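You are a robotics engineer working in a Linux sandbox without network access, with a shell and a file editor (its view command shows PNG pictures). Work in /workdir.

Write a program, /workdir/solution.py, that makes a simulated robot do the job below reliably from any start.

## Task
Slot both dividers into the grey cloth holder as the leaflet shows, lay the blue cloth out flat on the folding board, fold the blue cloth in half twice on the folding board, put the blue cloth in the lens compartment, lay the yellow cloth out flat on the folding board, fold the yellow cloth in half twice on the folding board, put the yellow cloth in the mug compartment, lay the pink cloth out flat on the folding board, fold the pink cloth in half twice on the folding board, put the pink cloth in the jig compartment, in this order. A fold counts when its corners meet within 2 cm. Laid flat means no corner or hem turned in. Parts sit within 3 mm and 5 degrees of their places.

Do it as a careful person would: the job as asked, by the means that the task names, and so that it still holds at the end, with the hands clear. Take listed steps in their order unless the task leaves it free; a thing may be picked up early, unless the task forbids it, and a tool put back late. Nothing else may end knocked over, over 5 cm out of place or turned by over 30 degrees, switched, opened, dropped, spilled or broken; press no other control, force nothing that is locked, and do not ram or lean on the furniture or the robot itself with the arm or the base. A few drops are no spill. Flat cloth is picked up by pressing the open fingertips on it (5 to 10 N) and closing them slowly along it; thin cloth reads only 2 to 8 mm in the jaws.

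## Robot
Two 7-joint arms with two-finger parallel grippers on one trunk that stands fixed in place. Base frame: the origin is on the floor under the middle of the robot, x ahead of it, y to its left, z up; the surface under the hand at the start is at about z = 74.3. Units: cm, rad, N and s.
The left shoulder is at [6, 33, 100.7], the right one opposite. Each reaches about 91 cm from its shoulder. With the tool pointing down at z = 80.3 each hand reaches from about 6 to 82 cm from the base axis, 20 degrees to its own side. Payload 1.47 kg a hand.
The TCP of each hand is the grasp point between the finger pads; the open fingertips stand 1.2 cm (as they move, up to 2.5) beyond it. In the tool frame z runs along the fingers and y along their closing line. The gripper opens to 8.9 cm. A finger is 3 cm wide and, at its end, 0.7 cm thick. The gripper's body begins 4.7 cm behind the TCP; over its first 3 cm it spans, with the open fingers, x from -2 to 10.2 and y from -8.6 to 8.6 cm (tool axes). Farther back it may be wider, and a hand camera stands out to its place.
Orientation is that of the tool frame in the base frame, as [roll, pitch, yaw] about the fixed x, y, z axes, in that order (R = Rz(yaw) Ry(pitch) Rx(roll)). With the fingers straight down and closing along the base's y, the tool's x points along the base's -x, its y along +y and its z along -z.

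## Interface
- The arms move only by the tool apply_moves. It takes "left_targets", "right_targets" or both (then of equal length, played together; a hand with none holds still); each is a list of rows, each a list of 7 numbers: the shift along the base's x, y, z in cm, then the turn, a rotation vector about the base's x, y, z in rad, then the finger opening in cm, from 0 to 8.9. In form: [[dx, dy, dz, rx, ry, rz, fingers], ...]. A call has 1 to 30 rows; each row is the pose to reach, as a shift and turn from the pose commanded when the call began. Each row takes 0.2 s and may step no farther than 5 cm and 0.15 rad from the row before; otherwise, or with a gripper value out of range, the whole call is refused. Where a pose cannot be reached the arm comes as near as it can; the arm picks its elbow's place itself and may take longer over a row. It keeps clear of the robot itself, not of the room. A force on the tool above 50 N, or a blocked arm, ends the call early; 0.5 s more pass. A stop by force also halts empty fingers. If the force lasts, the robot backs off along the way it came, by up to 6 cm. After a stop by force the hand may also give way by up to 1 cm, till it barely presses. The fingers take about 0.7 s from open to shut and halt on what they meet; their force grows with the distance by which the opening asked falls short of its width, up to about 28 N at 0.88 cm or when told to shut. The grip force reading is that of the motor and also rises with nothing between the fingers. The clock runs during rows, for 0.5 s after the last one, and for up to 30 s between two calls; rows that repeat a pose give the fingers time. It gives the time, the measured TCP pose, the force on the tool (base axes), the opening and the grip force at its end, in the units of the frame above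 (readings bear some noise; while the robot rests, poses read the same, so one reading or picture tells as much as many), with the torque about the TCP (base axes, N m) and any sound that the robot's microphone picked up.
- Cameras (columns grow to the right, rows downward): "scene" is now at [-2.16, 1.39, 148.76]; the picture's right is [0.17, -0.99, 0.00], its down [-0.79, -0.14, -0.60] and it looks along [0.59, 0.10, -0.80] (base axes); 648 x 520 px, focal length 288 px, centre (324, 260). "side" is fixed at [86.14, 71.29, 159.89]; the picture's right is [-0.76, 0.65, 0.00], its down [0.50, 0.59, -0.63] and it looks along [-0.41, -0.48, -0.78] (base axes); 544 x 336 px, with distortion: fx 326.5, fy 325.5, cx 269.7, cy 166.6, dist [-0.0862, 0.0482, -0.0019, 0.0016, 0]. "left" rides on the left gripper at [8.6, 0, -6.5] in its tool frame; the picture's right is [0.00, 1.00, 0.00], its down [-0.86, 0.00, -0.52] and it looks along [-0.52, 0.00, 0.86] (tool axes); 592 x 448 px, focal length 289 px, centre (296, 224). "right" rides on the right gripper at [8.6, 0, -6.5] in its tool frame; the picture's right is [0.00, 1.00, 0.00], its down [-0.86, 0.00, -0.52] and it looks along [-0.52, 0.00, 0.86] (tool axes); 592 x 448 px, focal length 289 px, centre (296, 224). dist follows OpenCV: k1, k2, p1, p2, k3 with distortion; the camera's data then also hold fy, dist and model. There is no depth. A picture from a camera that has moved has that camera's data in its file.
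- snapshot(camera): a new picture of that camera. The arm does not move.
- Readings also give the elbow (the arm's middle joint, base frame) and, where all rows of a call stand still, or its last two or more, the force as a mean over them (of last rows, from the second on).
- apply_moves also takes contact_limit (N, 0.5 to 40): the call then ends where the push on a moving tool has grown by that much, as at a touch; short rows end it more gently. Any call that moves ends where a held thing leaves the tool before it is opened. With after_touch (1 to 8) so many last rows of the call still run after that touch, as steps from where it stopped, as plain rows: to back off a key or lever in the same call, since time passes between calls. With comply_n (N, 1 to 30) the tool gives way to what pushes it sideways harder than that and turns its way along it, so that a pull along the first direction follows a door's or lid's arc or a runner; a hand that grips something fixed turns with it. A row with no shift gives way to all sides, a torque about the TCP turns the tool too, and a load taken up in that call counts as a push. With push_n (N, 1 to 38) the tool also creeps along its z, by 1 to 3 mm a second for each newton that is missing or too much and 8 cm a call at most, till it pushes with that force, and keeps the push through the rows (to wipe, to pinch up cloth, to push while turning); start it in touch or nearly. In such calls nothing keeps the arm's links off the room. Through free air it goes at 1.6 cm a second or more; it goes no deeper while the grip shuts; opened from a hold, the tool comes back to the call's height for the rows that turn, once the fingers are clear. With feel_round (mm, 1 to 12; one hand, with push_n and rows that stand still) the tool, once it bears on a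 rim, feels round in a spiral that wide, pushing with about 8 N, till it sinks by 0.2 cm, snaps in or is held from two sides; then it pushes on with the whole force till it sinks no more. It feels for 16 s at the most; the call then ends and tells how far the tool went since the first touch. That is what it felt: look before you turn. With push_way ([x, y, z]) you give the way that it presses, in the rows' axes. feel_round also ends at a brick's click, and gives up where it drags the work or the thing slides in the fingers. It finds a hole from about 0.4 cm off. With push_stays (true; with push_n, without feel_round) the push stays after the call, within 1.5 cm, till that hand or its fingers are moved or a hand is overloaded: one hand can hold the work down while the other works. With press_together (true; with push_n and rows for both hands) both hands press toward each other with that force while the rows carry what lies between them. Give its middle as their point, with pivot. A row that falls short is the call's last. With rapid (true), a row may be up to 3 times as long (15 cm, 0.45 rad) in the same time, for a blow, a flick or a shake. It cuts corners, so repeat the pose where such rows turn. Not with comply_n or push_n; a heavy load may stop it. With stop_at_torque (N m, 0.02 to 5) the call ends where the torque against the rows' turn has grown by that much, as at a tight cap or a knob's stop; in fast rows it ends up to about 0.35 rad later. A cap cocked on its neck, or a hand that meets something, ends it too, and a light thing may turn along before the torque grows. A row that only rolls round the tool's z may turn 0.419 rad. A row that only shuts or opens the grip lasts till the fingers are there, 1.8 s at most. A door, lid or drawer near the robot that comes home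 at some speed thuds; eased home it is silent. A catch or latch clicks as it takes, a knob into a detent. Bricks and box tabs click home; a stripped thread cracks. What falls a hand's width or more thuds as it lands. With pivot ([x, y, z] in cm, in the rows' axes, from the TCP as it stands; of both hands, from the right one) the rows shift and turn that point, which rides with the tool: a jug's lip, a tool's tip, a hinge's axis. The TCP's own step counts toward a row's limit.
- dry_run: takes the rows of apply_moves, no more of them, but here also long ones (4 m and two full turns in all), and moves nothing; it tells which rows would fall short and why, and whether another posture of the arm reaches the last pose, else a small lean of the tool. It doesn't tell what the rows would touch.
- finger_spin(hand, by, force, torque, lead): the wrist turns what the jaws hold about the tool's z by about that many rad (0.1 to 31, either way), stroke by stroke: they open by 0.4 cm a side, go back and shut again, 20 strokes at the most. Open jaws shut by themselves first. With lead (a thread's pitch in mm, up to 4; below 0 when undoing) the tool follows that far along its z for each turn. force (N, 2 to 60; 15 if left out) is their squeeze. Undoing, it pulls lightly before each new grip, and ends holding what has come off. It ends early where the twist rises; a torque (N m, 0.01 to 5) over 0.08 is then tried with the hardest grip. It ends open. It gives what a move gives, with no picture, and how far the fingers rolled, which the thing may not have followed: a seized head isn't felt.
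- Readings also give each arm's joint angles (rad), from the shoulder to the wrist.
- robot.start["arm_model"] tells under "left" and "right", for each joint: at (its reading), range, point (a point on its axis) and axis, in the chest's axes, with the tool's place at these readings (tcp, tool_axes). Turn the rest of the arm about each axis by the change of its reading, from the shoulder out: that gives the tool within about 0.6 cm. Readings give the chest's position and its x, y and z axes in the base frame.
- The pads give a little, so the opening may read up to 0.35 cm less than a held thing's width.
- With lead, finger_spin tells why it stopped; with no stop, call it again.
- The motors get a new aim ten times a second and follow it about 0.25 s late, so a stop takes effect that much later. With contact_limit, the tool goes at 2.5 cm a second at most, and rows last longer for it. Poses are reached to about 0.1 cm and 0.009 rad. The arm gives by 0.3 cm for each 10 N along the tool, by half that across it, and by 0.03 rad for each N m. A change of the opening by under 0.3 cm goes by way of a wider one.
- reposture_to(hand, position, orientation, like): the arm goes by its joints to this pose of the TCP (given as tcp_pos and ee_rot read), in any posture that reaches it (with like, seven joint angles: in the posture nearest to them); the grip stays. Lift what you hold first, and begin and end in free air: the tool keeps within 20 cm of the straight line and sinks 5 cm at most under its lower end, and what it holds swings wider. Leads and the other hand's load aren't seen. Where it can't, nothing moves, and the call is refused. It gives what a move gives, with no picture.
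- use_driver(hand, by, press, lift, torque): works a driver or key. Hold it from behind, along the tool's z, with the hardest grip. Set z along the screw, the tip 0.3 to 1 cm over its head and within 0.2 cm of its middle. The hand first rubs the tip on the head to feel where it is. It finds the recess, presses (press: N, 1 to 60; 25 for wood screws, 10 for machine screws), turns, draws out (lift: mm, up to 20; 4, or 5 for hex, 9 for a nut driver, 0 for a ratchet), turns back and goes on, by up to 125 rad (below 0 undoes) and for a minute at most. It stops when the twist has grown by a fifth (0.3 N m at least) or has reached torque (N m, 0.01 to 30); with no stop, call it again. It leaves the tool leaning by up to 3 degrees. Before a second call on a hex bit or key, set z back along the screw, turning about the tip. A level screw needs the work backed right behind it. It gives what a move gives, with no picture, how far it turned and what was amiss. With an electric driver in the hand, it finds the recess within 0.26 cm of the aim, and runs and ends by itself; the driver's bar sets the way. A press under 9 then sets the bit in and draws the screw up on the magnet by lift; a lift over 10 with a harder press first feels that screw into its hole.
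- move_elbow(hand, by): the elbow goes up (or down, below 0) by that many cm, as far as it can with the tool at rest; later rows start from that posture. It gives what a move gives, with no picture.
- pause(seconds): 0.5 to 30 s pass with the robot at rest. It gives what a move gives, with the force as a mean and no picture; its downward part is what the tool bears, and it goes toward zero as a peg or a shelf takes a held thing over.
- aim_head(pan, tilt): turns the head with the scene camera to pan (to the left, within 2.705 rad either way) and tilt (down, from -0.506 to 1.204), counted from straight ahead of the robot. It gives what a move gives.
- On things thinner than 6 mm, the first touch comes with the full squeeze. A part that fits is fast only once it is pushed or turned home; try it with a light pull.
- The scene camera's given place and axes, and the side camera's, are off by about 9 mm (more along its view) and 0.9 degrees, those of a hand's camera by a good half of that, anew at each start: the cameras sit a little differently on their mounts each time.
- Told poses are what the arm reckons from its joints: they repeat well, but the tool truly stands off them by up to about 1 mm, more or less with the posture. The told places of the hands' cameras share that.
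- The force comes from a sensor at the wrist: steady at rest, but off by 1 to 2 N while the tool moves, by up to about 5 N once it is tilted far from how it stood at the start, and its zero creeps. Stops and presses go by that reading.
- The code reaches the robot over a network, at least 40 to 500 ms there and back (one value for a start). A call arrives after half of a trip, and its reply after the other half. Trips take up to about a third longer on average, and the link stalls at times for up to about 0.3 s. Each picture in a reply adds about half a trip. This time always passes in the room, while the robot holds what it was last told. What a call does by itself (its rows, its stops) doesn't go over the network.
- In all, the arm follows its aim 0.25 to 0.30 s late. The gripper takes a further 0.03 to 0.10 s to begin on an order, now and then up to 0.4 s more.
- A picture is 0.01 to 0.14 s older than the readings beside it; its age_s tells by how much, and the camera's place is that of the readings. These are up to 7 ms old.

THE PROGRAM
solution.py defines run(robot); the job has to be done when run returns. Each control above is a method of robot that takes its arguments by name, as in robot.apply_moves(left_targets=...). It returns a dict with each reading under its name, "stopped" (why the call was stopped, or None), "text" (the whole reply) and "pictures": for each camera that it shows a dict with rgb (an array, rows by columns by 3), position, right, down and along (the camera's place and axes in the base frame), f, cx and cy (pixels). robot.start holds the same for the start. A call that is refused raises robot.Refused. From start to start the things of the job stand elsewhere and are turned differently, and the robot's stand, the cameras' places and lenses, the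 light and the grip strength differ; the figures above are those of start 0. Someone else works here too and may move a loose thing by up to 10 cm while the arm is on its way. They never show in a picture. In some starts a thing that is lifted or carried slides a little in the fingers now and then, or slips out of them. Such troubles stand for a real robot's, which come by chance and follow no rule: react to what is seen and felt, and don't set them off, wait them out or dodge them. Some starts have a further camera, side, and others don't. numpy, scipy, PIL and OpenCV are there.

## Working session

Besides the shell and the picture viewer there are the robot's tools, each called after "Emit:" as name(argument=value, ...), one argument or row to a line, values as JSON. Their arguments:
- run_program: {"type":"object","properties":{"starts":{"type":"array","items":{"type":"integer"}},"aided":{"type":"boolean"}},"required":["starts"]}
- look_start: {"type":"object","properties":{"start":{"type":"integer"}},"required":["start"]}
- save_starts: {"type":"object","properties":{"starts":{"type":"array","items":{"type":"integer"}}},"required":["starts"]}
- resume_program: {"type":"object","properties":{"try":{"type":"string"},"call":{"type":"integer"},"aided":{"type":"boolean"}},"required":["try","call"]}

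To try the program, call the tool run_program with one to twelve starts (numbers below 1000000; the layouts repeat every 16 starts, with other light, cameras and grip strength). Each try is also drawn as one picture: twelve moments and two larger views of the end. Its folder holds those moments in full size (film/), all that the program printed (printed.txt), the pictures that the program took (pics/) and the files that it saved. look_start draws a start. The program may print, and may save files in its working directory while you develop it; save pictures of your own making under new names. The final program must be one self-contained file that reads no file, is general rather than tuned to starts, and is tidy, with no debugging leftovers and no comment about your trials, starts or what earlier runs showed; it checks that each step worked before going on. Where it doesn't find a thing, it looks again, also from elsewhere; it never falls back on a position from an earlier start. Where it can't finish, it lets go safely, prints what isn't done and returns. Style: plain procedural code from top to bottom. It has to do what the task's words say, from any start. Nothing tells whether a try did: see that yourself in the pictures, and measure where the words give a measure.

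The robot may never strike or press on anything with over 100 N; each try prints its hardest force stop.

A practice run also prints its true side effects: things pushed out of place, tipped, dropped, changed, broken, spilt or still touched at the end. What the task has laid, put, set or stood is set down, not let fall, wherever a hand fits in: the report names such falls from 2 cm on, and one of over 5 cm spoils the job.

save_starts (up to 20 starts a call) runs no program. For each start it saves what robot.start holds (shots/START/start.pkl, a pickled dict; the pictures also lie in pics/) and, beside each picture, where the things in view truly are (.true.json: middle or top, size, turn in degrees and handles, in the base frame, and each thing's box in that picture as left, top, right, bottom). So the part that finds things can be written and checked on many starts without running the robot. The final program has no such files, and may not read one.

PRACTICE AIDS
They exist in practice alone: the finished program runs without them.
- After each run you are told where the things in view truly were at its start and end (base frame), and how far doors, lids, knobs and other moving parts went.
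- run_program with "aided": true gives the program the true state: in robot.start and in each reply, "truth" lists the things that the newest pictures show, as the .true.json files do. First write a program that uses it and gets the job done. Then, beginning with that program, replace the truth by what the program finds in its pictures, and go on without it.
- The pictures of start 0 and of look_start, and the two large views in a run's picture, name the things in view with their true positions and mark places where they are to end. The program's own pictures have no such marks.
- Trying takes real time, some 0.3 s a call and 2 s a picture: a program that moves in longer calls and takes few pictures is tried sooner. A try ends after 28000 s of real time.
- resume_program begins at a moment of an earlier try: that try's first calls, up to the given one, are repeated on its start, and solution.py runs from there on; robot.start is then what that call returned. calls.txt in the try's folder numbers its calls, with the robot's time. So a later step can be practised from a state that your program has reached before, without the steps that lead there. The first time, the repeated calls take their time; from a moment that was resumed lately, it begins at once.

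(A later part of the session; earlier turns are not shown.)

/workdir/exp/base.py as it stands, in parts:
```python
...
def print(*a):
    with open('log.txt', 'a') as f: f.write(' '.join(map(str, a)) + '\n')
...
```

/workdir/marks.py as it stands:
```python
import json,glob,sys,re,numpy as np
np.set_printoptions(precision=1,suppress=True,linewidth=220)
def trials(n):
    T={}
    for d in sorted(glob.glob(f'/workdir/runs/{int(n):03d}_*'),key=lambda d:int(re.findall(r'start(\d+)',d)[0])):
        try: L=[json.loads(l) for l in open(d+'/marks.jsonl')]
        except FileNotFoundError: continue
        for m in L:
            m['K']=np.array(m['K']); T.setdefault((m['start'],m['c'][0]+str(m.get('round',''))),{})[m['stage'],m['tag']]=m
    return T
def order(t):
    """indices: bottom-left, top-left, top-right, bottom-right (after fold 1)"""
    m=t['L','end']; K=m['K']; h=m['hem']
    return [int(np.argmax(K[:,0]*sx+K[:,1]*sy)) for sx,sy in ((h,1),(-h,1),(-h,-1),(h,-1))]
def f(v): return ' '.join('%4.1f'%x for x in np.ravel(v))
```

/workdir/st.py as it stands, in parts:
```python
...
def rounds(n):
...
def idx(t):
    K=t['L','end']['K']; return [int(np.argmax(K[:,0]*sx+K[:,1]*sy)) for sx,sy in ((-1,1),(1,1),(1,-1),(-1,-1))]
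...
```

```bash
cd /workdir && cat tr.py; for a in 241y2 247y1 255y1 247y0; do python3 tr.py 56:$a:F1 | cut -c1-170; done
```

```text
from st import *
for a in sys.argv[1].split(','):
  n,w,stg=a.split(':')
  for name,L,t in rounds(n):
    if name.strip()!=w: continue
    i=idx(t); r=t['F2','ready']['K'][i]; sg=1
    if r[0,0]<r[3,0]: i=i[::-1]; sg=-1
    print(a,sg); h='left' if stg=='F2' else 'right'
    for m in L:
        if m['stage']==stg and m['tag'] not in('gap','pat'):
            K=m['K'][i]; H=np.array(m['hands'][h]); o=np.array([*H[:2],0]) if m['tag'] in('pinched','apex','held','up','pinned') else np.array([*K[3,:2],0])
            print('  %-8s'%m['tag'],'|'.join(f(k-o) for k in (K[2:] if stg=='F2' else K)),' hand',f(H[:3]),H[3])
56:241y2:F1 -1
  pinched  -23.2 -5.8  0.2| 1.5 -2.0  0.1| 1.4 16.2  0.1|-22.9 19.4  0.1  hand 11.2 -7.5  0.2 0.24
  servo    -1.3 -24.6  0.1|-5.9 -19.5  4.2|-5.3 -1.5  5.4| 0.0  0.0  1.3  hand  1.1 -8.0  6.0 0.24
  steer 0.0 3.1 -1.3 -24.6  0.1|-3.5 -21.0  0.3|-1.3 -4.2  2.2| 0.0  0.0  1.3  hand  3.7 -10.5  2.8 0.24
  steer 0.0 1.9 -1.2 -24.6  0.1|-3.3 -20.9  0.2|-0.1 -4.3  1.1| 0.0  0.0  1.3  hand  5.0 -10.6  1.8 0.24
  servo2   -1.2 -24.6  0.1|-3.3 -20.9  0.2|-0.1 -4.3  1.1| 0.0  0.0  1.3  hand  5.0 -10.6  1.8 0.24
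  steer 0.0 0.3 -0.8 -24.6  0.1|-3.1 -20.8  0.2|-0.2 -3.9  1.2| 0.0  0.0  1.3  hand  5.6 -10.4  1.8 0.24
  steer 1.6 0.0 -0.7 -24.5  0.1|-2.8 -20.7  0.2| 0.1 -4.6  0.2| 0.0  0.0  1.3  hand  5.9 -9.7  0.9 0.24
  steer 0.0 0.0 -0.8 -25.3  0.1|-2.7 -21.5  0.2| 0.2 -4.4  0.2| 0.0  0.0  1.3  hand  5.8 -10.4  0.8 0.24
  held      1.5 -4.8  0.1|-0.4 -1.0  0.2| 2.5 16.1  0.2| 2.3 20.5  1.3  hand  5.8 -10.4  0.8 0.24
  pull right 0 -1.2 -25.2  0.1|-3.2 -24.5  0.1| 0.2 -4.2  0.1| 0.0  0.0  1.2  hand  5.8 -12.5  0.3 4.22
  pull left 0 -1.3 -25.6  0.1|-3.3 -24.9  0.1|-0.2 -0.8  0.2| 0.0  0.0  0.8  hand  5.9 -12.5  0.2 4.28
  open     -1.3 -25.6  0.1|-3.3 -24.9  0.1|-0.2 -0.8  0.2| 0.0  0.0  0.8  hand  5.9 -12.5  0.2 4.28
  match    -1.0 -25.2  0.1|-3.5 -24.3  0.2| 0.6 -1.4  0.6| 0.0  0.0  1.0  hand  5.8 -12.5 11.0 4.15
  end      -1.0 -25.2  0.1|-3.5 -24.3  0.2| 0.6 -1.4  0.6| 0.0  0.0  1.0  hand  5.8 -12.5 11.0 4.15
56:247y1:F1 1
  pinched  -22.2 18.8  1.0| 1.9 17.1  0.1| 1.6 -1.0  0.1|-23.7 -5.5  0.1  hand 10.7 -8.0  0.2 0.24
  servo    -0.8 24.3  0.1|-3.4 22.9  5.1|-3.9  5.2  4.8| 0.0  0.0  0.1  hand  1.0 -8.0  6.0 0.24
  steer 0.0 3.1 -0.9 24.4  0.1|-2.4 21.9  1.8|-1.4  4.4  1.5| 0.0  0.0  0.1  hand  3.5 -9.1  2.8 0.24
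  steer 0.0 1.9 -1.1 24.4  0.1|-1.5 22.2  1.0|-0.6  4.4  0.4| 0.0  0.0  0.1  hand  4.6 -9.1  1.7 0.24
  servo2   -1.1 24.4  0.1|-1.5 22.2  1.0|-0.6  4.4  0.5| 0.0  0.0  0.1  hand  4.6 -9.1  1.7 0.24
  steer 0.0 0.3 -1.3 24.4  0.1|-1.1 22.2  1.1| 0.1  4.4  0.5| 0.0  0.0  0.1  hand  5.4 -9.1  1.8 0.24
  steer 1.6 0.0 -1.8 24.4  0.1|-0.9 21.4  0.4| 0.2  4.5  0.1| 0.0  0.0  0.1  hand  5.7 -8.2  0.9 0.24
  steer 0.0 0.0 -3.1 24.3  0.1|-1.4 21.7  0.3|-0.2  3.2  0.1| 0.0  0.0  0.1  hand  5.7 -9.0  0.8 0.24
  held     -1.2 20.1  0.1| 0.5 17.5  0.3| 1.7 -1.0  0.1| 1.9 -4.2  0.1  hand  5.7 -9.0  0.8 0.24
  pull left 0 -3.4 24.3 -0.0|-1.8 25.3  0.1|-0.2  3.2  0.1| 0.0  0.0  0.1  hand  5.8 -8.9  0.3 0.24
  pull right 0 -3.4 24.4 -0.0|-1.8 25.5  0.1|-0.1  0.8  0.2| 0.0  0.0 -0.0  hand  6.0 -11.2  0.1 3.99
  open     -3.4 24.4 -0.0|-1.8 25.5  0.1|-0.1  0.8  0.2| 0.0  0.0 -0.0  hand  6.0 -11.2  0.1 3.99
  match    -3.4 24.3  0.1|-1.7 25.3  0.3| 0.0  0.8  0.3| 0.0  0.0  0.1  hand  5.9 -11.1 10.9 4.2
  end      -3.4 24.3  0.1|-1.7 25.3  0.3| 0.0  0.8  0.3| 0.0  0.0  0.1  hand  5.9 -11.1 10.9 4.2
56:255y1:F1 -1
  pinched  -23.6 -3.0  0.1| 1.5 -1.3  0.1| 1.2 15.7  0.1|-22.4 22.8  0.4  hand 11.2 -7.2  0.2 0.25
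  servo    -0.3 -25.5  0.4|-3.9 -22.9  4.9|-4.8 -6.5  5.8| 0.0  0.0  0.1  hand  1.1 -7.8  6.1 0.25
  steer 0.0 3.1 -0.9 -25.3  0.4|-2.5 -21.5  1.6|-3.0 -5.1  2.7| 0.0  0.0  0.1  hand  3.0 -6.4  2.8 0.25
  steer 0.0 1.9 -1.2 -25.5  0.4|-1.5 -21.7  0.6|-2.0 -5.2  1.6| 0.0  0.0  0.1  hand  4.2 -6.4  1.8 0.25
  servo2   -1.2 -25.5  0.4|-1.5 -21.7  0.5|-2.0 -5.2  1.6| 0.0  0.0  0.1  hand  4.2 -6.4  1.8 0.25
  steer 0.0 0.3 -2.5 -25.4  0.4|-2.4 -21.6  0.6|-2.0 -5.1  1.7| 0.0  0.0  0.1  hand  4.6 -6.2  1.8 0.25
  steer 1.6 0.0 -3.0 -24.5  0.5|-2.7 -20.6  0.1|-2.3 -5.2  0.8| 0.0  0.0  0.1  hand  4.9 -5.5  0.8 0.25
  steer 0.0 0.0 -3.1 -25.5  0.6|-2.6 -22.3  0.1|-2.1 -5.3  0.6| 0.0  0.0  0.1  hand  4.9 -6.3  0.7 0.25
  held      0.9 -4.5  0.6| 1.4 -1.3  0.1| 1.9 15.7  0.6| 4.0 21.0  0.1  hand  4.9 -6.3  0.7 0.25
  pull right 0 -3.1 -25.6 -0.0|-3.0 -26.1  0.1|-2.1 -5.2  0.2| 0.0  0.0  0.3  hand  4.8 -8.4  0.2 4.2
  pull left 0 -2.9 -25.8 -0.0|-2.8 -26.2  0.1|-1.8 -2.4  0.4| 0.0  0.0  0.1  hand  4.9 -8.4  0.2 4.23
  open     -2.9 -25.8 -0.0|-2.8 -26.2  0.1|-1.8 -2.4  0.4| 0.0  0.0  0.1  hand  4.9 -8.4  0.2 4.23
  match    -3.1 -25.6  0.1|-3.0 -25.9  0.2|-1.6 -2.5  0.9| 0.0  0.0  0.1  hand  4.8 -8.3 11.0 4.17
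  end      -3.1 -25.6  0.1|-3.0 -25.9  0.2|-1.6 -2.5  0.9| 0.0  0.0  0.1  hand  4.8 -8.3 11.0 4.17
56:247y0:F1 -1
  pinched  -22.8 -4.5  0.4| 0.3 -2.2  0.1| 2.4 15.8  0.1|-22.3 21.3  0.2  hand 11.1 -7.7  0.5 0.24
  servo    -0.2 -25.5  0.3|-4.9 -21.8  3.9|-2.7 -4.6  5.8| 0.0  0.0  0.4  hand  1.0 -8.0  6.0 0.24
  steer 0.0 3.1 -0.2 -25.5  0.2|-3.5 -21.9  0.7|-1.2 -4.8  2.7| 0.0  0.0  0.4  hand  2.4 -8.2  2.8 0.24
  steer 0.0 1.9 -0.2 -25.5  0.2|-2.6 -21.7  0.3| 0.0 -4.8  1.6| 0.0  0.0  0.4  hand  3.5 -8.2  1.7 0.24
  servo2   -0.2 -25.5  0.2|-2.6 -21.7  0.3| 0.0 -4.8  1.6| 0.0  0.0  0.4  hand  3.5 -8.2  1.7 0.24
  steer 0.0 0.3 -0.2 -25.5  0.2|-2.3 -21.5  0.4| 0.4 -5.0  1.6| 0.0  0.0  0.4  hand  4.0 -8.4  1.7 0.24
  steer 1.6 0.0 -0.8 -25.4  0.1|-2.5 -20.9  0.2| 0.1 -5.6  0.7| 0.0  0.0  0.4  hand  4.3 -7.5  1.1 0.24
  steer 0.0 0.0 -0.7 -25.0  0.2|-2.6 -21.5  0.2| 0.0 -4.6  0.6| 0.0  0.0  0.4  hand  4.2 -8.3  0.7 0.24
  held      1.6 -4.4  0.2|-0.3 -0.9  0.2| 2.3 16.0  0.6| 2.3 20.6  0.4  hand  4.2 -8.3  0.7 0.24
  pull right 0 -0.8 -26.1  0.1|-2.6 -24.3  0.1| 0.0 -4.6  0.1| 0.0  0.0  0.4  hand  4.3 -10.4  0.2 4.2
  pull left 0 -0.8 -26.0  0.1|-2.6 -24.2  0.1| 0.1 -0.2  0.2| 0.0  0.0  0.1  hand  4.4 -10.5  0.1 4.29
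  open     -0.8 -26.0  0.1|-2.6 -24.2  0.1| 0.1 -0.2  0.2| 0.0  0.0  0.1  hand  4.4 -10.5  0.1 4.29
  match    -1.0 -25.9  0.1|-2.9 -24.1  0.5| 0.3 -0.3  0.2| 0.0  0.0  0.1  hand  4.2 -10.4 10.9 4.17
  end      -1.0 -25.9  0.1|-2.9 -24.1  0.5| 0.3 -0.3  0.2| 0.0  0.0  0.1  hand  4.2 -10.4 10.9 4.17
```

```bash
cd /workdir && cat > d46.py <<'E'
from st import *
for name,L,t in rounds(sys.argv[1]):
    F=[m for m in L if m['stage']=='F2']
    if F and ('F2','end') not in t:
        i=idx(t); print(name)
        for m in F:
            K=m['K'][i]; j=np.argsort(K[:,0])[:2]; j=sorted(j,key=lambda k:k in (1,2))
            print('   ',m['tag'],f(K[j[0]]),'|',f(K[j[1]]),m['hands']['left'][3] if m['tag']=='pinched' else '',m['V']['fig'][:2] if m['tag']=='ready' else '',m['pic'])
E
python3 d46.py 56 | cut -c1-120 | head -90
```

```text
240y1
    shoved -20.6 -11.2 -1.9 | -19.9 -11.3 -0.3   80
    shoved -19.9 -11.4 -2.7 | -20.3 -11.5 -0.6   81
    shoved -19.2 -10.9 -3.9 | -20.5 -11.5 -2.5   82
245b0
    shoved -20.5  9.8 -2.2 | -20.4 10.4 -0.4   81
    shoved -20.4  9.6 -2.6 | -20.7 10.2 -0.7   82
    shoved -20.4  9.5 -3.3 | -21.0 10.2 -1.6   83
    shoved -19.9  9.7 -4.0 | -20.5 10.6 -2.6   84
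246y0
    shoved -20.7 10.3 -1.9 | -20.4 10.9 -0.8   64
    shoved -20.7 10.2 -2.5 | -20.7 10.8 -1.4   65
    shoved -20.6 10.2 -3.0 | -20.8 10.8 -1.9   66
    shoved -20.1 10.0 -4.7 | -20.3 10.5 -3.6   67
247p0
    shoved -20.7 13.9 -1.8 | -20.7 14.6 -0.9   107
    shoved -20.6 14.0 -2.4 | -20.8 14.6 -1.6   108
    shoved -20.7 14.1 -2.9 | -21.0 14.7 -2.1   109
    shoved -20.3 14.0 -3.7 | -20.7 14.5 -3.0   110
247p1
    shoved -20.6 13.3 -2.4 | -20.5 14.6 -1.2   128
    shoved -20.6 13.1 -2.5 | -20.6 14.4 -1.3   129
    shoved -20.6 13.0 -2.9 | -20.7 14.3 -1.7   130
    shoved -20.4 12.7 -3.4 | -20.7 14.2 -2.3   131
    shoved -20.1 12.9 -4.0 | -20.6 14.3 -2.9   132
    shoved -20.0 13.2 -4.6 | -20.5 14.7 -3.4   133
251p2
    shoved -20.7 -1.8 -1.7 | -20.0 -2.3 -0.8   125
    shoved -20.6 -1.8 -2.5 | -20.4 -2.3 -1.4   126
    shoved -20.3 -1.7 -3.2 | -20.3 -2.3 -2.2   127
    shoved -20.1 -1.8 -4.6 | -20.0 -2.2 -3.8   128
254b0
    shoved -20.8 -6.6 -2.2 | -20.5 -6.7 -0.8   38
    shoved -20.7 -6.7 -2.5 | -20.7 -6.9 -1.1   39
    shoved -20.7 -6.8 -3.0 | -21.0 -6.8 -1.5   40
    shoved -20.5 -6.8 -3.4 | -21.0 -6.8 -2.1   41
    shoved -20.0 -6.7 -4.3 | -20.7 -6.7 -3.1   42
```

```bash
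cd /workdir && cat t13.py t16.py; ls t1*.py t2*.py; cat mont.py; cat marks.py
```

```text
from off import *
import json,glob,sys
D=lambda K,n=2:np.linalg.norm((K[:,None]-K[None])[...,:n],axis=2).max()
P=dict(thr=0.006,noise=2.0,lev=0.7,arm=3.0,disc=9,cov=0.37,z=0.5,z4=0.8,near=4.0,b1=1.2,b2=3.5)
def closeups(runs,stages):
    for n in runs:
        for d in sorted(glob.glob(f'runs/{n:03d}_*')):
            M=[m for m in map(json.loads,open(d+'/marks.jsonl')) if (m['stage'],m['tag'])==('L','end')]
            for l in open(d+'/log.txt'):
                w=l.split()
                if len(w)>9 and w[1]=='photo' and w[4]=='c' and w[5] in stages:
                    p=load(f'{d}/{w[2]}.pkl'); c=w[6]; corner=np.array([float(w[7]),float(w[8])]); out=float(w[9])
                    if c+' cloth' not in p['T']: continue
                    K=np.array([m for m in M if m['pic']<int(w[2][1:])][-1]['K']); i=[int(np.argmax(K[:,0]*sx+K[:,1]*sy)) for sx,sy in ((-1,1),(1,1),(1,-1),(-1,-1))]
                    K=np.array(p['T'][c+' cloth']['own_corners'])[i]
                    K=K if w[5]!='F1' else K[:2] if out>0 else K[:1:-1]
                    yield f"{n}:{d.split('start')[1]}{c[0]} {w[2][1:]} {w[5]}",c,p,K,np.append(corner,74.3+(P['z'] if w[5]=='F1' else P['z4'])),out
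def show(name,c,p,G,corner,out,k=19,half=4.5):
    T=np.array(layer_corners(p,c,corner,out)); S=[]; est=D(T) if len(T) else -1
    mid=corner[:2]-1.5*heading(out)
    pts=level_grid(mid-half,mid+half,corner[2],k); im=resample(p,p['rgb'].astype(np.float32),pts)[0]; mask=resample(p,cloth_share(p,c),pts)[0]>0.5
    g=im.mean(axis=2); med=np.median(g[mask])
    im=np.clip(np.where(mask[...,None],np.clip((g/med-1)*2.5+1,0.2,2)[...,None]*np.array([130,130,130]),[60,90,60]),0,255).astype(np.uint8)
    px=lambda q:tuple(int(x) for x in ((q[:2]-mid+half)*k).round())
    for q in S: cv2.circle(im,px(q),2,(0,255,0),1)
    for j,q in enumerate(T): cv2.circle(im,px(q),5,(0,200,255) if j else (255,255,0),1)
    for q in G: cv2.circle(im,px(on_level(p,project(p,q),corner[2])),2,(255,0,0),-1)
    err=np.linalg.norm(T[0]-G[-1,:2]) if len(T) else 9
    return D(G),est,err,label(label(up(im),f"{name}"),f"{D(G):.1f} est {est:.1f} e{err:.1f}",30)
if __name__=='__main__':
    for a in sys.argv[3:]: P[a.split('=')[0]]=float(a.split('=')[1])
    R=[show(*x) for x in closeups([int(a) for a in sys.argv[1].split(',')],sys.argv[2].split(','))]
    print(' '.join(f'{a:.1f}/{b:.1f}' for a,b,_,_ in sorted(R,key=lambda r:-r[0]))); print('top err',np.sort([r[2] for r in R])[::-1][:12])
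    mont([r[3] for r in sorted(R,key=lambda r:-max(abs(r[0]-r[1]),r[2]))[:27]],'view/a.png',9,1)
from t13 import *
from st import rounds,idx
def matches(runs):
  for n in runs:
    for name,L,t in rounds(n):
      for m in L:
        if m['tag']!='match': continue
        K=m['K'][idx(t)]
        for k,(G,sg) in enumerate(((K[:2],1),(K[:1:-1],-1))):
            p=load(f"runs/{n:03d}_start{m['start']}/p{m['pic']-1+k:03d}.pkl"); G=G+p['known']['board'][:3]
            yield f"{name} {m['pic']-1+k} M",m['c'],p,G,np.array([G[0,0],G[0,1]-.7*sg,74.7]),sg*np.pi/4
if __name__=='__main__':
    N=[int(a) for a in sys.argv[1].split(',')]
    R=[show(*x,k=19,half=5) for x in list(closeups(N,sys.argv[2].split(',')))+list(matches(N))]
    print(len(R),' '.join(f'{a:.1f}/{b:.1f}' for a,b,_,_ in sorted(R,key=lambda r:-abs(r[0]-r[1]))[:20]))
    mont([r[3] for r in sorted(R,key=lambda r:-abs(r[0]-r[1]))[:16]],'view/a.png',8,1)
t1.py
t10.py
t11.py
t12.py
t13.py
t14.py
t15.py
t16.py
t17.py
t18.py
t19.py
t2.py
t20.py
t21.py
t22.py
t23.py
t24.py
t25.py
t26.py
t27.py
import cv2,numpy as np,sys,os
def mont(files,out,cols=2,scale=1.0,rot=True):
    ims=[]
    for f in files:
        im=cv2.imread(f) if isinstance(f,str) else f
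        if rot and isinstance(f,str) and ('_left' in f or '_right' in f): im=im[::-1,::-1].copy()
        im=cv2.resize(im,None,fx=scale,fy=scale,interpolation=cv2.INTER_CUBIC if scale>1 else cv2.INTER_AREA)
        if isinstance(f,str): cv2.putText(im,os.path.basename(f)[:-4],(5,15),0,0.5,(0,255,255),1)
        ims.append(im)
    H=max(i.shape[0] for i in ims);W=max(i.shape[1] for i in ims)
    rows=-(-len(ims)//cols)
    o=np.zeros((rows*H,cols*W,3),np.uint8)
    for k,im in enumerate(ims): o[k//cols*H:k//cols*H+im.shape[0],k%cols*W:k%cols*W+im.shape[1]]=im
    cv2.imwrite(out,o)
if __name__=='__main__':
    mont(sys.argv[4:],sys.argv[1],int(sys.argv[2]),float(sys.argv[3]))
import json,glob,sys,re,numpy as np
np.set_printoptions(precision=1,suppress=True,linewidth=220)
def trials(n):
    T={}
    for d in sorted(glob.glob(f'/workdir/runs/{int(n):03d}_*'),key=lambda d:int(re.findall(r'start(\d+)',d)[0])):
        try: L=[json.loads(l) for l in open(d+'/marks.jsonl')]
        except FileNotFoundError: continue
        for m in L:
            m['K']=np.array(m['K']); T.setdefault((m['start'],m['c'][0]+str(m.get('round',''))),{})[m['stage'],m['tag']]=m
    return T
def order(t):
    """indices: bottom-left, top-left, top-right, bottom-right (after fold 1)"""
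    m=t['L','end']; K=m['K']; h=m['hem']
    return [int(np.argmax(K[:,0]*sx+K[:,1]*sy)) for sx,sy in ((h,1),(-h,1),(-h,-1),(h,-1))]
def f(v): return ' '.join('%4.1f'%x for x in np.ravel(v))
```

```bash
cd /workdir && python3 t16.py 56 S,F2
```

```text
201 1.2/5.0 3.7/0.1 3.3/0.0 1.7/4.8 3.0/0.1 3.4/0.9 2.6/0.1 3.1/0.8 3.7/1.6 2.8/0.8 2.2/0.2 2.0/0.1 1.9/0.1 2.0/3.6 1.5/0.0 2.2/0.8 2.7/1.2 2.2/0.8 1.4/0.1 1.6/2.7
```

View /workdir/view/a.png

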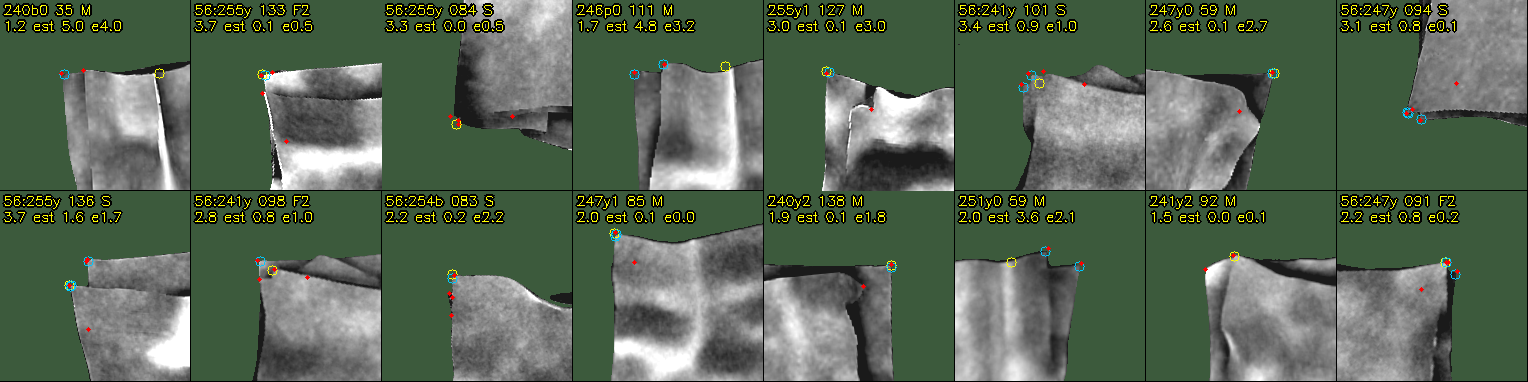

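```bash
cd /workdir && for a in 244y2 255y0 253b0 254b2 251b0 245b1 240y2 247b0; do python3 tr.py 56:$a:S | grep -v "shoved\|unfold\| out " | cut -c1-100; done
```

```text
56:244y2:S -1
  ready     0.8  0.3 -1.9| 1.1  1.2 -1.2| 0.0  0.1 -0.9| 0.0  0.0 -0.7  hand -3.0 -35.9 29.9 8.79
  pinched  -0.4  2.3  0.8|-1.7  3.4  1.8|-2.1  2.2  3.2|-2.3  1.7  3.9  hand -18.5  6.8  0.7 0.47
  up        2.4  0.2 19.7| 3.4  1.1 21.0| 2.2  0.8 22.6| 1.6  0.7 23.3  hand -2.7 -49.1 19.5 0.47
  held      2.4  0.3  1.3| 3.5  1.1  2.6| 2.2  1.1  4.1| 1.5  1.0  4.8  hand -2.6 -43.6  1.0 0.47
  pinned    2.2  0.2  0.2| 3.5  1.5  0.5| 2.4  1.4  3.1| 1.9  1.5  3.5  hand -2.8 -42.3  0.8 2.6
  end       0.7 -3.3  0.2| 1.9 -1.4  0.2| 0.4 -0.3  0.2| 0.0  0.0  0.2  hand -10.6 -43.0 19.5 8.89
56:255y0:S 1
  ready    -0.1  0.1 -1.8|-0.2 -0.6 -1.5| 0.1 -0.1 -0.9| 0.0  0.0 -0.8  hand -18.9 -9.8 31.4 8.76
  pinched  -1.1 -2.3  1.9|-2.5 -2.6  2.5|-2.3 -2.3  4.0|-2.6 -2.1  4.5  hand -18.4 -9.5  0.7 0.53
  up       -2.1  0.5 21.2|-2.6  1.5 22.3|-2.2  0.8 23.6|-2.3  0.7 24.1  hand -9.5 -49.0 19.6 0.53
  held     -2.1  0.7  2.5|-2.6  1.8  3.5|-2.3  1.1  5.0|-2.4  1.1  5.4  hand -9.4 -43.5  1.0 0.53
  pinned   -2.2  1.3  2.1|-3.0  2.0  3.4|-2.7  1.6  5.0|-2.8  1.7  5.3  hand -9.7 -42.2  0.8 2.63
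  end       0.0 -3.3  0.6|-0.4 -0.4  0.2|-0.2 -0.4  0.8| 0.0  0.0  0.9  hand -11.3 -44.5 19.5 8.88
56:253b0:S -1
  ready    -0.4  0.3 -1.1| 0.1  1.4  0.2|-0.2  0.3 -0.1| 0.0  0.0  1.7  hand -3.0 -36.0 30.0 8.87
  pinched  -0.1  1.6  0.5|-1.3  3.1  1.8|-1.3  2.0  2.6|-2.1  1.6  3.9  hand -18.2 27.9  0.7 0.49
  up        1.8  0.2 19.4| 3.1  0.6 21.1| 1.9  0.4 21.8| 1.5  0.6 23.3  hand -2.7 -31.9 19.5 0.49
  held      1.8  0.1  1.0| 3.1  0.6  2.6| 1.9  0.5  3.3| 1.4  0.9  4.9  hand -2.6 -26.4  1.1 0.49
  pinned    2.0  0.3  0.1| 3.4  0.3  1.4| 2.1  0.9  1.9| 1.5  0.4  3.8  hand -2.8 -25.1  0.9 2.59
  end      -0.1 -2.7  0.1| 1.5 -1.6  0.5| 0.1 -0.9  0.5| 0.0  0.0  1.8  hand -9.8 -24.8 19.5 8.87
56:254b2:S -1
  ready     0.6 -0.9 -2.1|-0.1 -0.8 -0.7|-0.4 -1.1 -0.3| 0.0  0.0  1.0  hand -18.0 -11.9 31.5 8.85
  pinched  -0.3  1.9  0.9|-1.9  2.0  3.1|-2.2  1.7  3.5|-1.6  3.1  3.6  hand -18.8 -4.8  0.7 0.53
  up        2.1  0.2 19.9| 2.2  0.7 22.5| 1.7  0.8 23.0| 3.0 -0.0 22.8  hand -2.8 -31.8 19.5 0.48
  held      2.0  0.3  1.4| 2.1  0.9  3.9| 1.6  1.1  4.4| 2.9  0.6  4.3  hand -2.6 -26.1  1.1 0.48
  pinned    2.2  1.2  1.2| 2.3  1.3  3.2| 2.2  1.3  3.4| 3.4  1.3  3.3  hand -2.9 -25.0  0.9 2.55
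  end      -2.2  0.2  0.2|-1.0  0.3  0.7|-1.2  0.1  0.8| 0.0  0.0  1.1  hand -11.1 -30.0 19.5 8.88
56:251b0:S 1
  ready     0.7 -0.1 -1.9| 0.1  0.3 -1.5|-0.4 -1.0 -1.3| 0.0  0.0 -0.9  hand -2.9 -36.0 30.0 8.87
  pinched  -1.0 -2.1  1.9|-1.9 -0.5  3.3|-3.1 -2.4  4.2|-2.5 -1.2  4.4  hand -18.5 -10.0  0.7 0.47
  up       -1.9  0.4 21.1|-0.3  0.7 22.8|-2.6  1.2 24.0|-1.3  0.8 24.0  hand -9.4 -32.0 19.6 0.43
  held     -1.9  0.5  2.6|-0.3  0.9  4.3|-2.6  1.6  5.5|-1.3  1.1  5.5  hand -9.3 -26.2  1.2 0.43
  pinned   -1.8  1.4  2.6|-0.5  1.5  4.3|-2.9  1.8  5.3|-1.4  1.6  5.2  hand -9.6 -25.3  0.9 2.57
  end      -1.1 -0.6  0.4| 0.4 -0.5  0.3|-1.5  0.5  0.5| 0.0  0.0  0.7  hand -11.1 -29.7 19.5 8.87
56:245b1:S 1
  ready     0.1 -1.0 -1.3|-0.6 -1.0 -1.7|-0.6 -1.4 -0.5| 0.0  0.0  0.8  hand -3.1 -35.9 30.0 8.88
  pinched  -1.2 -2.3  2.1|-1.2 -2.6  2.1|-2.1 -1.9  3.4|-2.2 -1.2  4.1  hand -18.6 -9.5  0.7 0.52
  up       -2.2  0.5 21.4|-2.5  0.4 21.4|-1.7  0.8 22.9|-1.4  0.6 23.5  hand -9.4 -31.8 19.5 0.48
  held     -2.3  0.6  2.8|-2.5  0.6  2.8|-1.8  1.0  4.2|-1.4  0.9  4.9  hand -9.2 -26.2  1.0 0.48
  pinned   -2.3  1.3  1.8|-2.5  1.3  1.9|-2.0  1.5  4.1|-2.1  0.7  4.1  hand -9.5 -25.1  0.8 2.6
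  end      -0.9 -2.0  0.3|-1.0 -1.8  0.4|-0.6 -0.3  0.4| 0.0  0.0  1.9  hand -11.1 -29.6 19.4 8.88
56:240y2:S 1
  ready     1.3 -1.0 -1.8| 0.6 -1.2 -1.2| 1.5 -0.1 -0.1| 0.0  0.0 -0.8  hand -18.0 -12.3 31.5 8.84
  pinched  -1.6 -2.7  1.9|-2.2 -3.1  2.8|-1.1 -2.2  2.3|-2.4 -1.8  4.1  hand -18.6 -11.5  0.7 0.49
  up       -2.6  0.6 21.5|-3.2  0.7 22.4|-2.2  0.3 21.5|-1.9  0.7 23.6  hand -9.5 -49.1 19.6 0.43
  held     -2.6  0.7  2.9|-3.3  0.9  3.8|-2.2  0.4  3.0|-1.9  1.0  5.1  hand -9.4 -43.5  1.1 0.49
  pinned   -2.7  1.6  1.7|-3.3  2.0  2.6|-2.2  0.8  1.8|-1.5  1.6  4.7  hand -9.6 -42.4  0.8 2.65
  end      -1.1 -1.4  0.2|-1.8 -0.9  0.5|-0.6 -2.2  0.8| 0.0  0.0  0.7  hand -11.3 -45.7 19.5 8.87
56:247b0:S 1
  ready     0.6  0.3 -1.8| 0.6 -0.1 -1.3| 0.6 -0.3 -0.7| 0.0  0.0  0.2  hand -3.1 -36.0 29.9 8.79
  pinched  -1.3 -2.5  2.1|-1.6 -3.0  2.7|-1.8 -3.2  3.1|-1.9 -2.9  4.0  hand -18.4 -4.5  0.7 0.45
  up       -2.4  0.5 21.4|-3.1  0.6 22.0|-3.3  0.5 22.4|-2.9  0.1 23.4  hand -9.5 -31.8 19.5 0.39
  held     -2.3  0.7  2.8|-3.1  0.8  3.3|-3.2  0.7  3.7|-3.1  0.6  4.5  hand -9.2 -26.0  1.0 0.39
  pinned   -2.9  1.9  1.4|-3.4  1.6  2.2|-3.5  1.6  2.4|-3.3  1.1  3.6  hand -9.6 -25.2  0.8 2.55
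  end       0.0 -0.2  0.2|-0.3 -0.2  0.4|-0.2 -0.2  0.6| 0.0  0.0  1.7  hand -11.4 -28.8 19.5 8.88
```

```bash
cd /workdir && cat lc.py; cat d43.py; python3 d43.py 55,56 | cut -c1-200 | head -50
```

```text
from off import *
import json
# lc.py run:start+colour:first:count,... cols px  -> contrast views of the looks
def ctile(p,c,k,text,half=17):
    o=cloth_outline(p,c,74.5); mid=(o.min(0)+o.max(0))/2
    pts=level_grid(mid-half,mid+half,74.5,k); im=resample(p,p['rgb'].astype(np.float32),pts)[0]; mask=resample(p,cloth_share(p,c),pts)[0]>0.5
    g=im.mean(axis=2); med=np.median(g[mask])
    im=np.clip(np.where(mask[...,None],np.clip((g/med-1)*2+1,0.15,2)[...,None]*np.array([140,140,140]),[60,90,60]),0,255).astype(np.uint8)
    for q in p['T'].get(c+' cloth',{}).get('own_corners',[]):
        u=(on_level(p,project(p,q),74.5)[:2]-mid+half)*k; cv2.circle(im,tuple(int(x) for x in u.round()),2,(255,0,0),-1)
    return label(up(im),text)
if __name__=='__main__':
  ims=[]; n=int(sys.argv[2]); k=float(sys.argv[3])
  for a in sys.argv[1].split(','):
    r,s,c,first,cnt=re.match(r'(\d+):(\d+)(\D):(-?\d+):(\d+)',a).groups(); c={'b':'blue','y':'yellow','p':'pink'}[c]
    d=f'/workdir/runs/{int(r):03d}_start{s}'
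    M=[m for m in map(json.loads,open(d+'/marks.jsonl')) if m['c']==c and re.match('fetch|pull$|turn|spread|unfold|wipe|end|peel|flap|over',m['tag'])][int(first):][:int(cnt)]
    ims+=[ctile(load(f"{d}/p{m['pic']:03d}.pkl"),c,k,f"{s}{c[0]}{m['round']} {m['pic']} {m['tag']}") for m in M]
  mont(ims,'/workdir/view/a.png',n,1); print(len(ims))
from st import *
R=[]
for n in sys.argv[1].split(','):
  for d in sorted(glob.glob(f'/workdir/runs/{int(n):03d}_*')):
    try: M=[json.loads(l) for l in open(d+'/marks.jsonl')]
    except FileNotFoundError: continue
    for j,m in enumerate(M):
      if m['tag']!='peel': continue
      k=j+1; H=[]
      while k<len(M) and M[k]['tag']=='hooked':
        h=min(M[k]['hands'].values(),key=lambda h:h[2]); H.append('%.2f:%.2f'%(M[k]['V']['roll'],h[3])); k+=1
      if k==len(M): continue
      d0=D(np.array(m['K'])); kind='4' if d0<6 else '2' if .42<m['open']<.56 else 'x'
      R.append((kind,M[k]['open'],'%s %s:%d%s%d %d>%d %s'%(kind,n,m['start'],m['c'][0],m['round'],100*m['open'],100*M[k]['open'],' '.join(H).replace('0.','.'))))
R=[s for *_,s in sorted(R)]; k=(len(R)+1)//2
for j in range(k): print(' | '.join('%-46s'%s for s in R[j::k]))
2 56:254b1 52>24 .14:.31 .14:.84 .14:.59       | 4 55:238y0 26>48 .14:.32                      
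2 56:240y2 51>26 .14:.16                       | 4 56:254b3 25>48 .14:.67 .14:.64 .14:.67      
2 56:244y0 43>27 -.03:.23                      | 4 56:253b1 26>49 .14:.56                      
2 56:247p2 53>27 .07:.51 .14:.36 .14:.27       | 4 55:239p1 25>50 .14:.33                      
2 55:226y1 52>28 .04:.64 .14:.49 .14:.49       | 4 55:224b1 27>51 .14:.40                      
2 56:254b2 48>28 .07:.25                       | x 55:225b0 27>15 .14:.44                      
2 55:229y0 47>32 .00:.22                       | x 55:238y1 25>20 .14:.85 .14:.48              
2 55:234p0 53>32 .04:.29                       | x 55:230p1 22>21 .14:.76 .14:.72 .14:.87      
2 56:246y1 51>32 .10:.29                       | x 55:230p0 23>22 .14:.61 .14:.19              
2 55:224b2 43>59 .14:.24                       | x 55:230p0 30>23 .14:.72 .14:.19              
2 55:239p1 50>68 .10:.15                       | x 55:225b0 15>24 .14:.36 .14:.44 .14:.48      
2 56:241y1 53>68 .04:.24                       | x 55:238y1 20>26 .14:.32 .14:.23              
2 55:228b0 51>69 .10:.20                       | x 56:255y0 31>26 .04:.28                      
2 55:224b0 50>70 .07:.20                       | x 55:224b3 63>28 .14:.24                      
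2 55:238y0 48>70 .14:.16                       | x 55:234p1 32>30 .14:.64 .14:.64 .14:.88      
2 55:231b1 51>72 .07:.64 .14:.28               | x 55:228p1 40>31 .14:.70 .14:.31 .14:.51      
2 56:247y0 45>72 .14:.24                       | x 55:231b2 23>31 .14:.99 .14:.71 .14:.76      
2 55:226y0 52>73 .10:.23                       | x 56:255y0 22>31 .14:.84 .14:.92 .14:.76      
2 56:240y0 53>73 .04:.20                       | x 55:231b2 31>32 .14:.97 .14:.28              
2 56:253b1 49>73 .04:.23                       | x 56:242y0 33>32 .14:.41                      
2 55:224b1 51>74 .07:.44 .07:.24               | x 56:242y0 32>33 .14:.18                      
2 55:229b1 51>74 .07:.18                       | x 56:249b1 36>36 .14:.48 .14:.29              
2 56:244y1 52>78 .07:.23                       | x 55:225b1 28>38 .14:.44 .14:.61 .14:.23      
2 56:245b1 51>78 .14:.48 .14:.23               | x 55:231b0 25>38 .07:.39                      
2 56:251p3 52>78 .14:.25                       | x 56:244y2 33>39 .14:.65 .14:.23              
2 56:251p3 51>79 .14:.71 .10:.19               | x 56:253b0 32>39 .14:.68 .14:.23              
2 55:239p0 45>80 .14:.68 .07:.15               | x 55:228p1 28>40 .14:.23                      
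2 56:247p1 52>80 .07:.24                       | x 55:229b0 28>42 .14:.52                      
2 55:228p0 48>81 .14:.20                       | x 56:244y0 28>43 .14:.57                      
4 56:249b1 27>36 .14:.77 .14:.77 .14:.31       | x 56:253b0 39>43 .14:.65 .14:.59 .02:.56      
4 56:251p1 28>40 .14:.25                       | x 56:244y2 39>45 .14:.81 .14:.68 .14:.23      
4 56:249b0 27>41 .14:.24                       | x 55:229y0 24>47 .14:.22                      
4 55:224b2 27>43 .14:.32                       | x 56:251p1 40>53 .14:.68 .14:.53 .14:.25      
4 55:239p0 28>45 .14:.25                       | x 55:231b0 38>66 .14:.21                      
4 56:247y0 26>45 .14:.60 .14:.72 .14:.57       | x 55:229b0 42>68 .14:.22                      
4 55:228p0 28>48 .14:.31                       | x 56:249b0 41>80 .14:.31 .14:.24              
```

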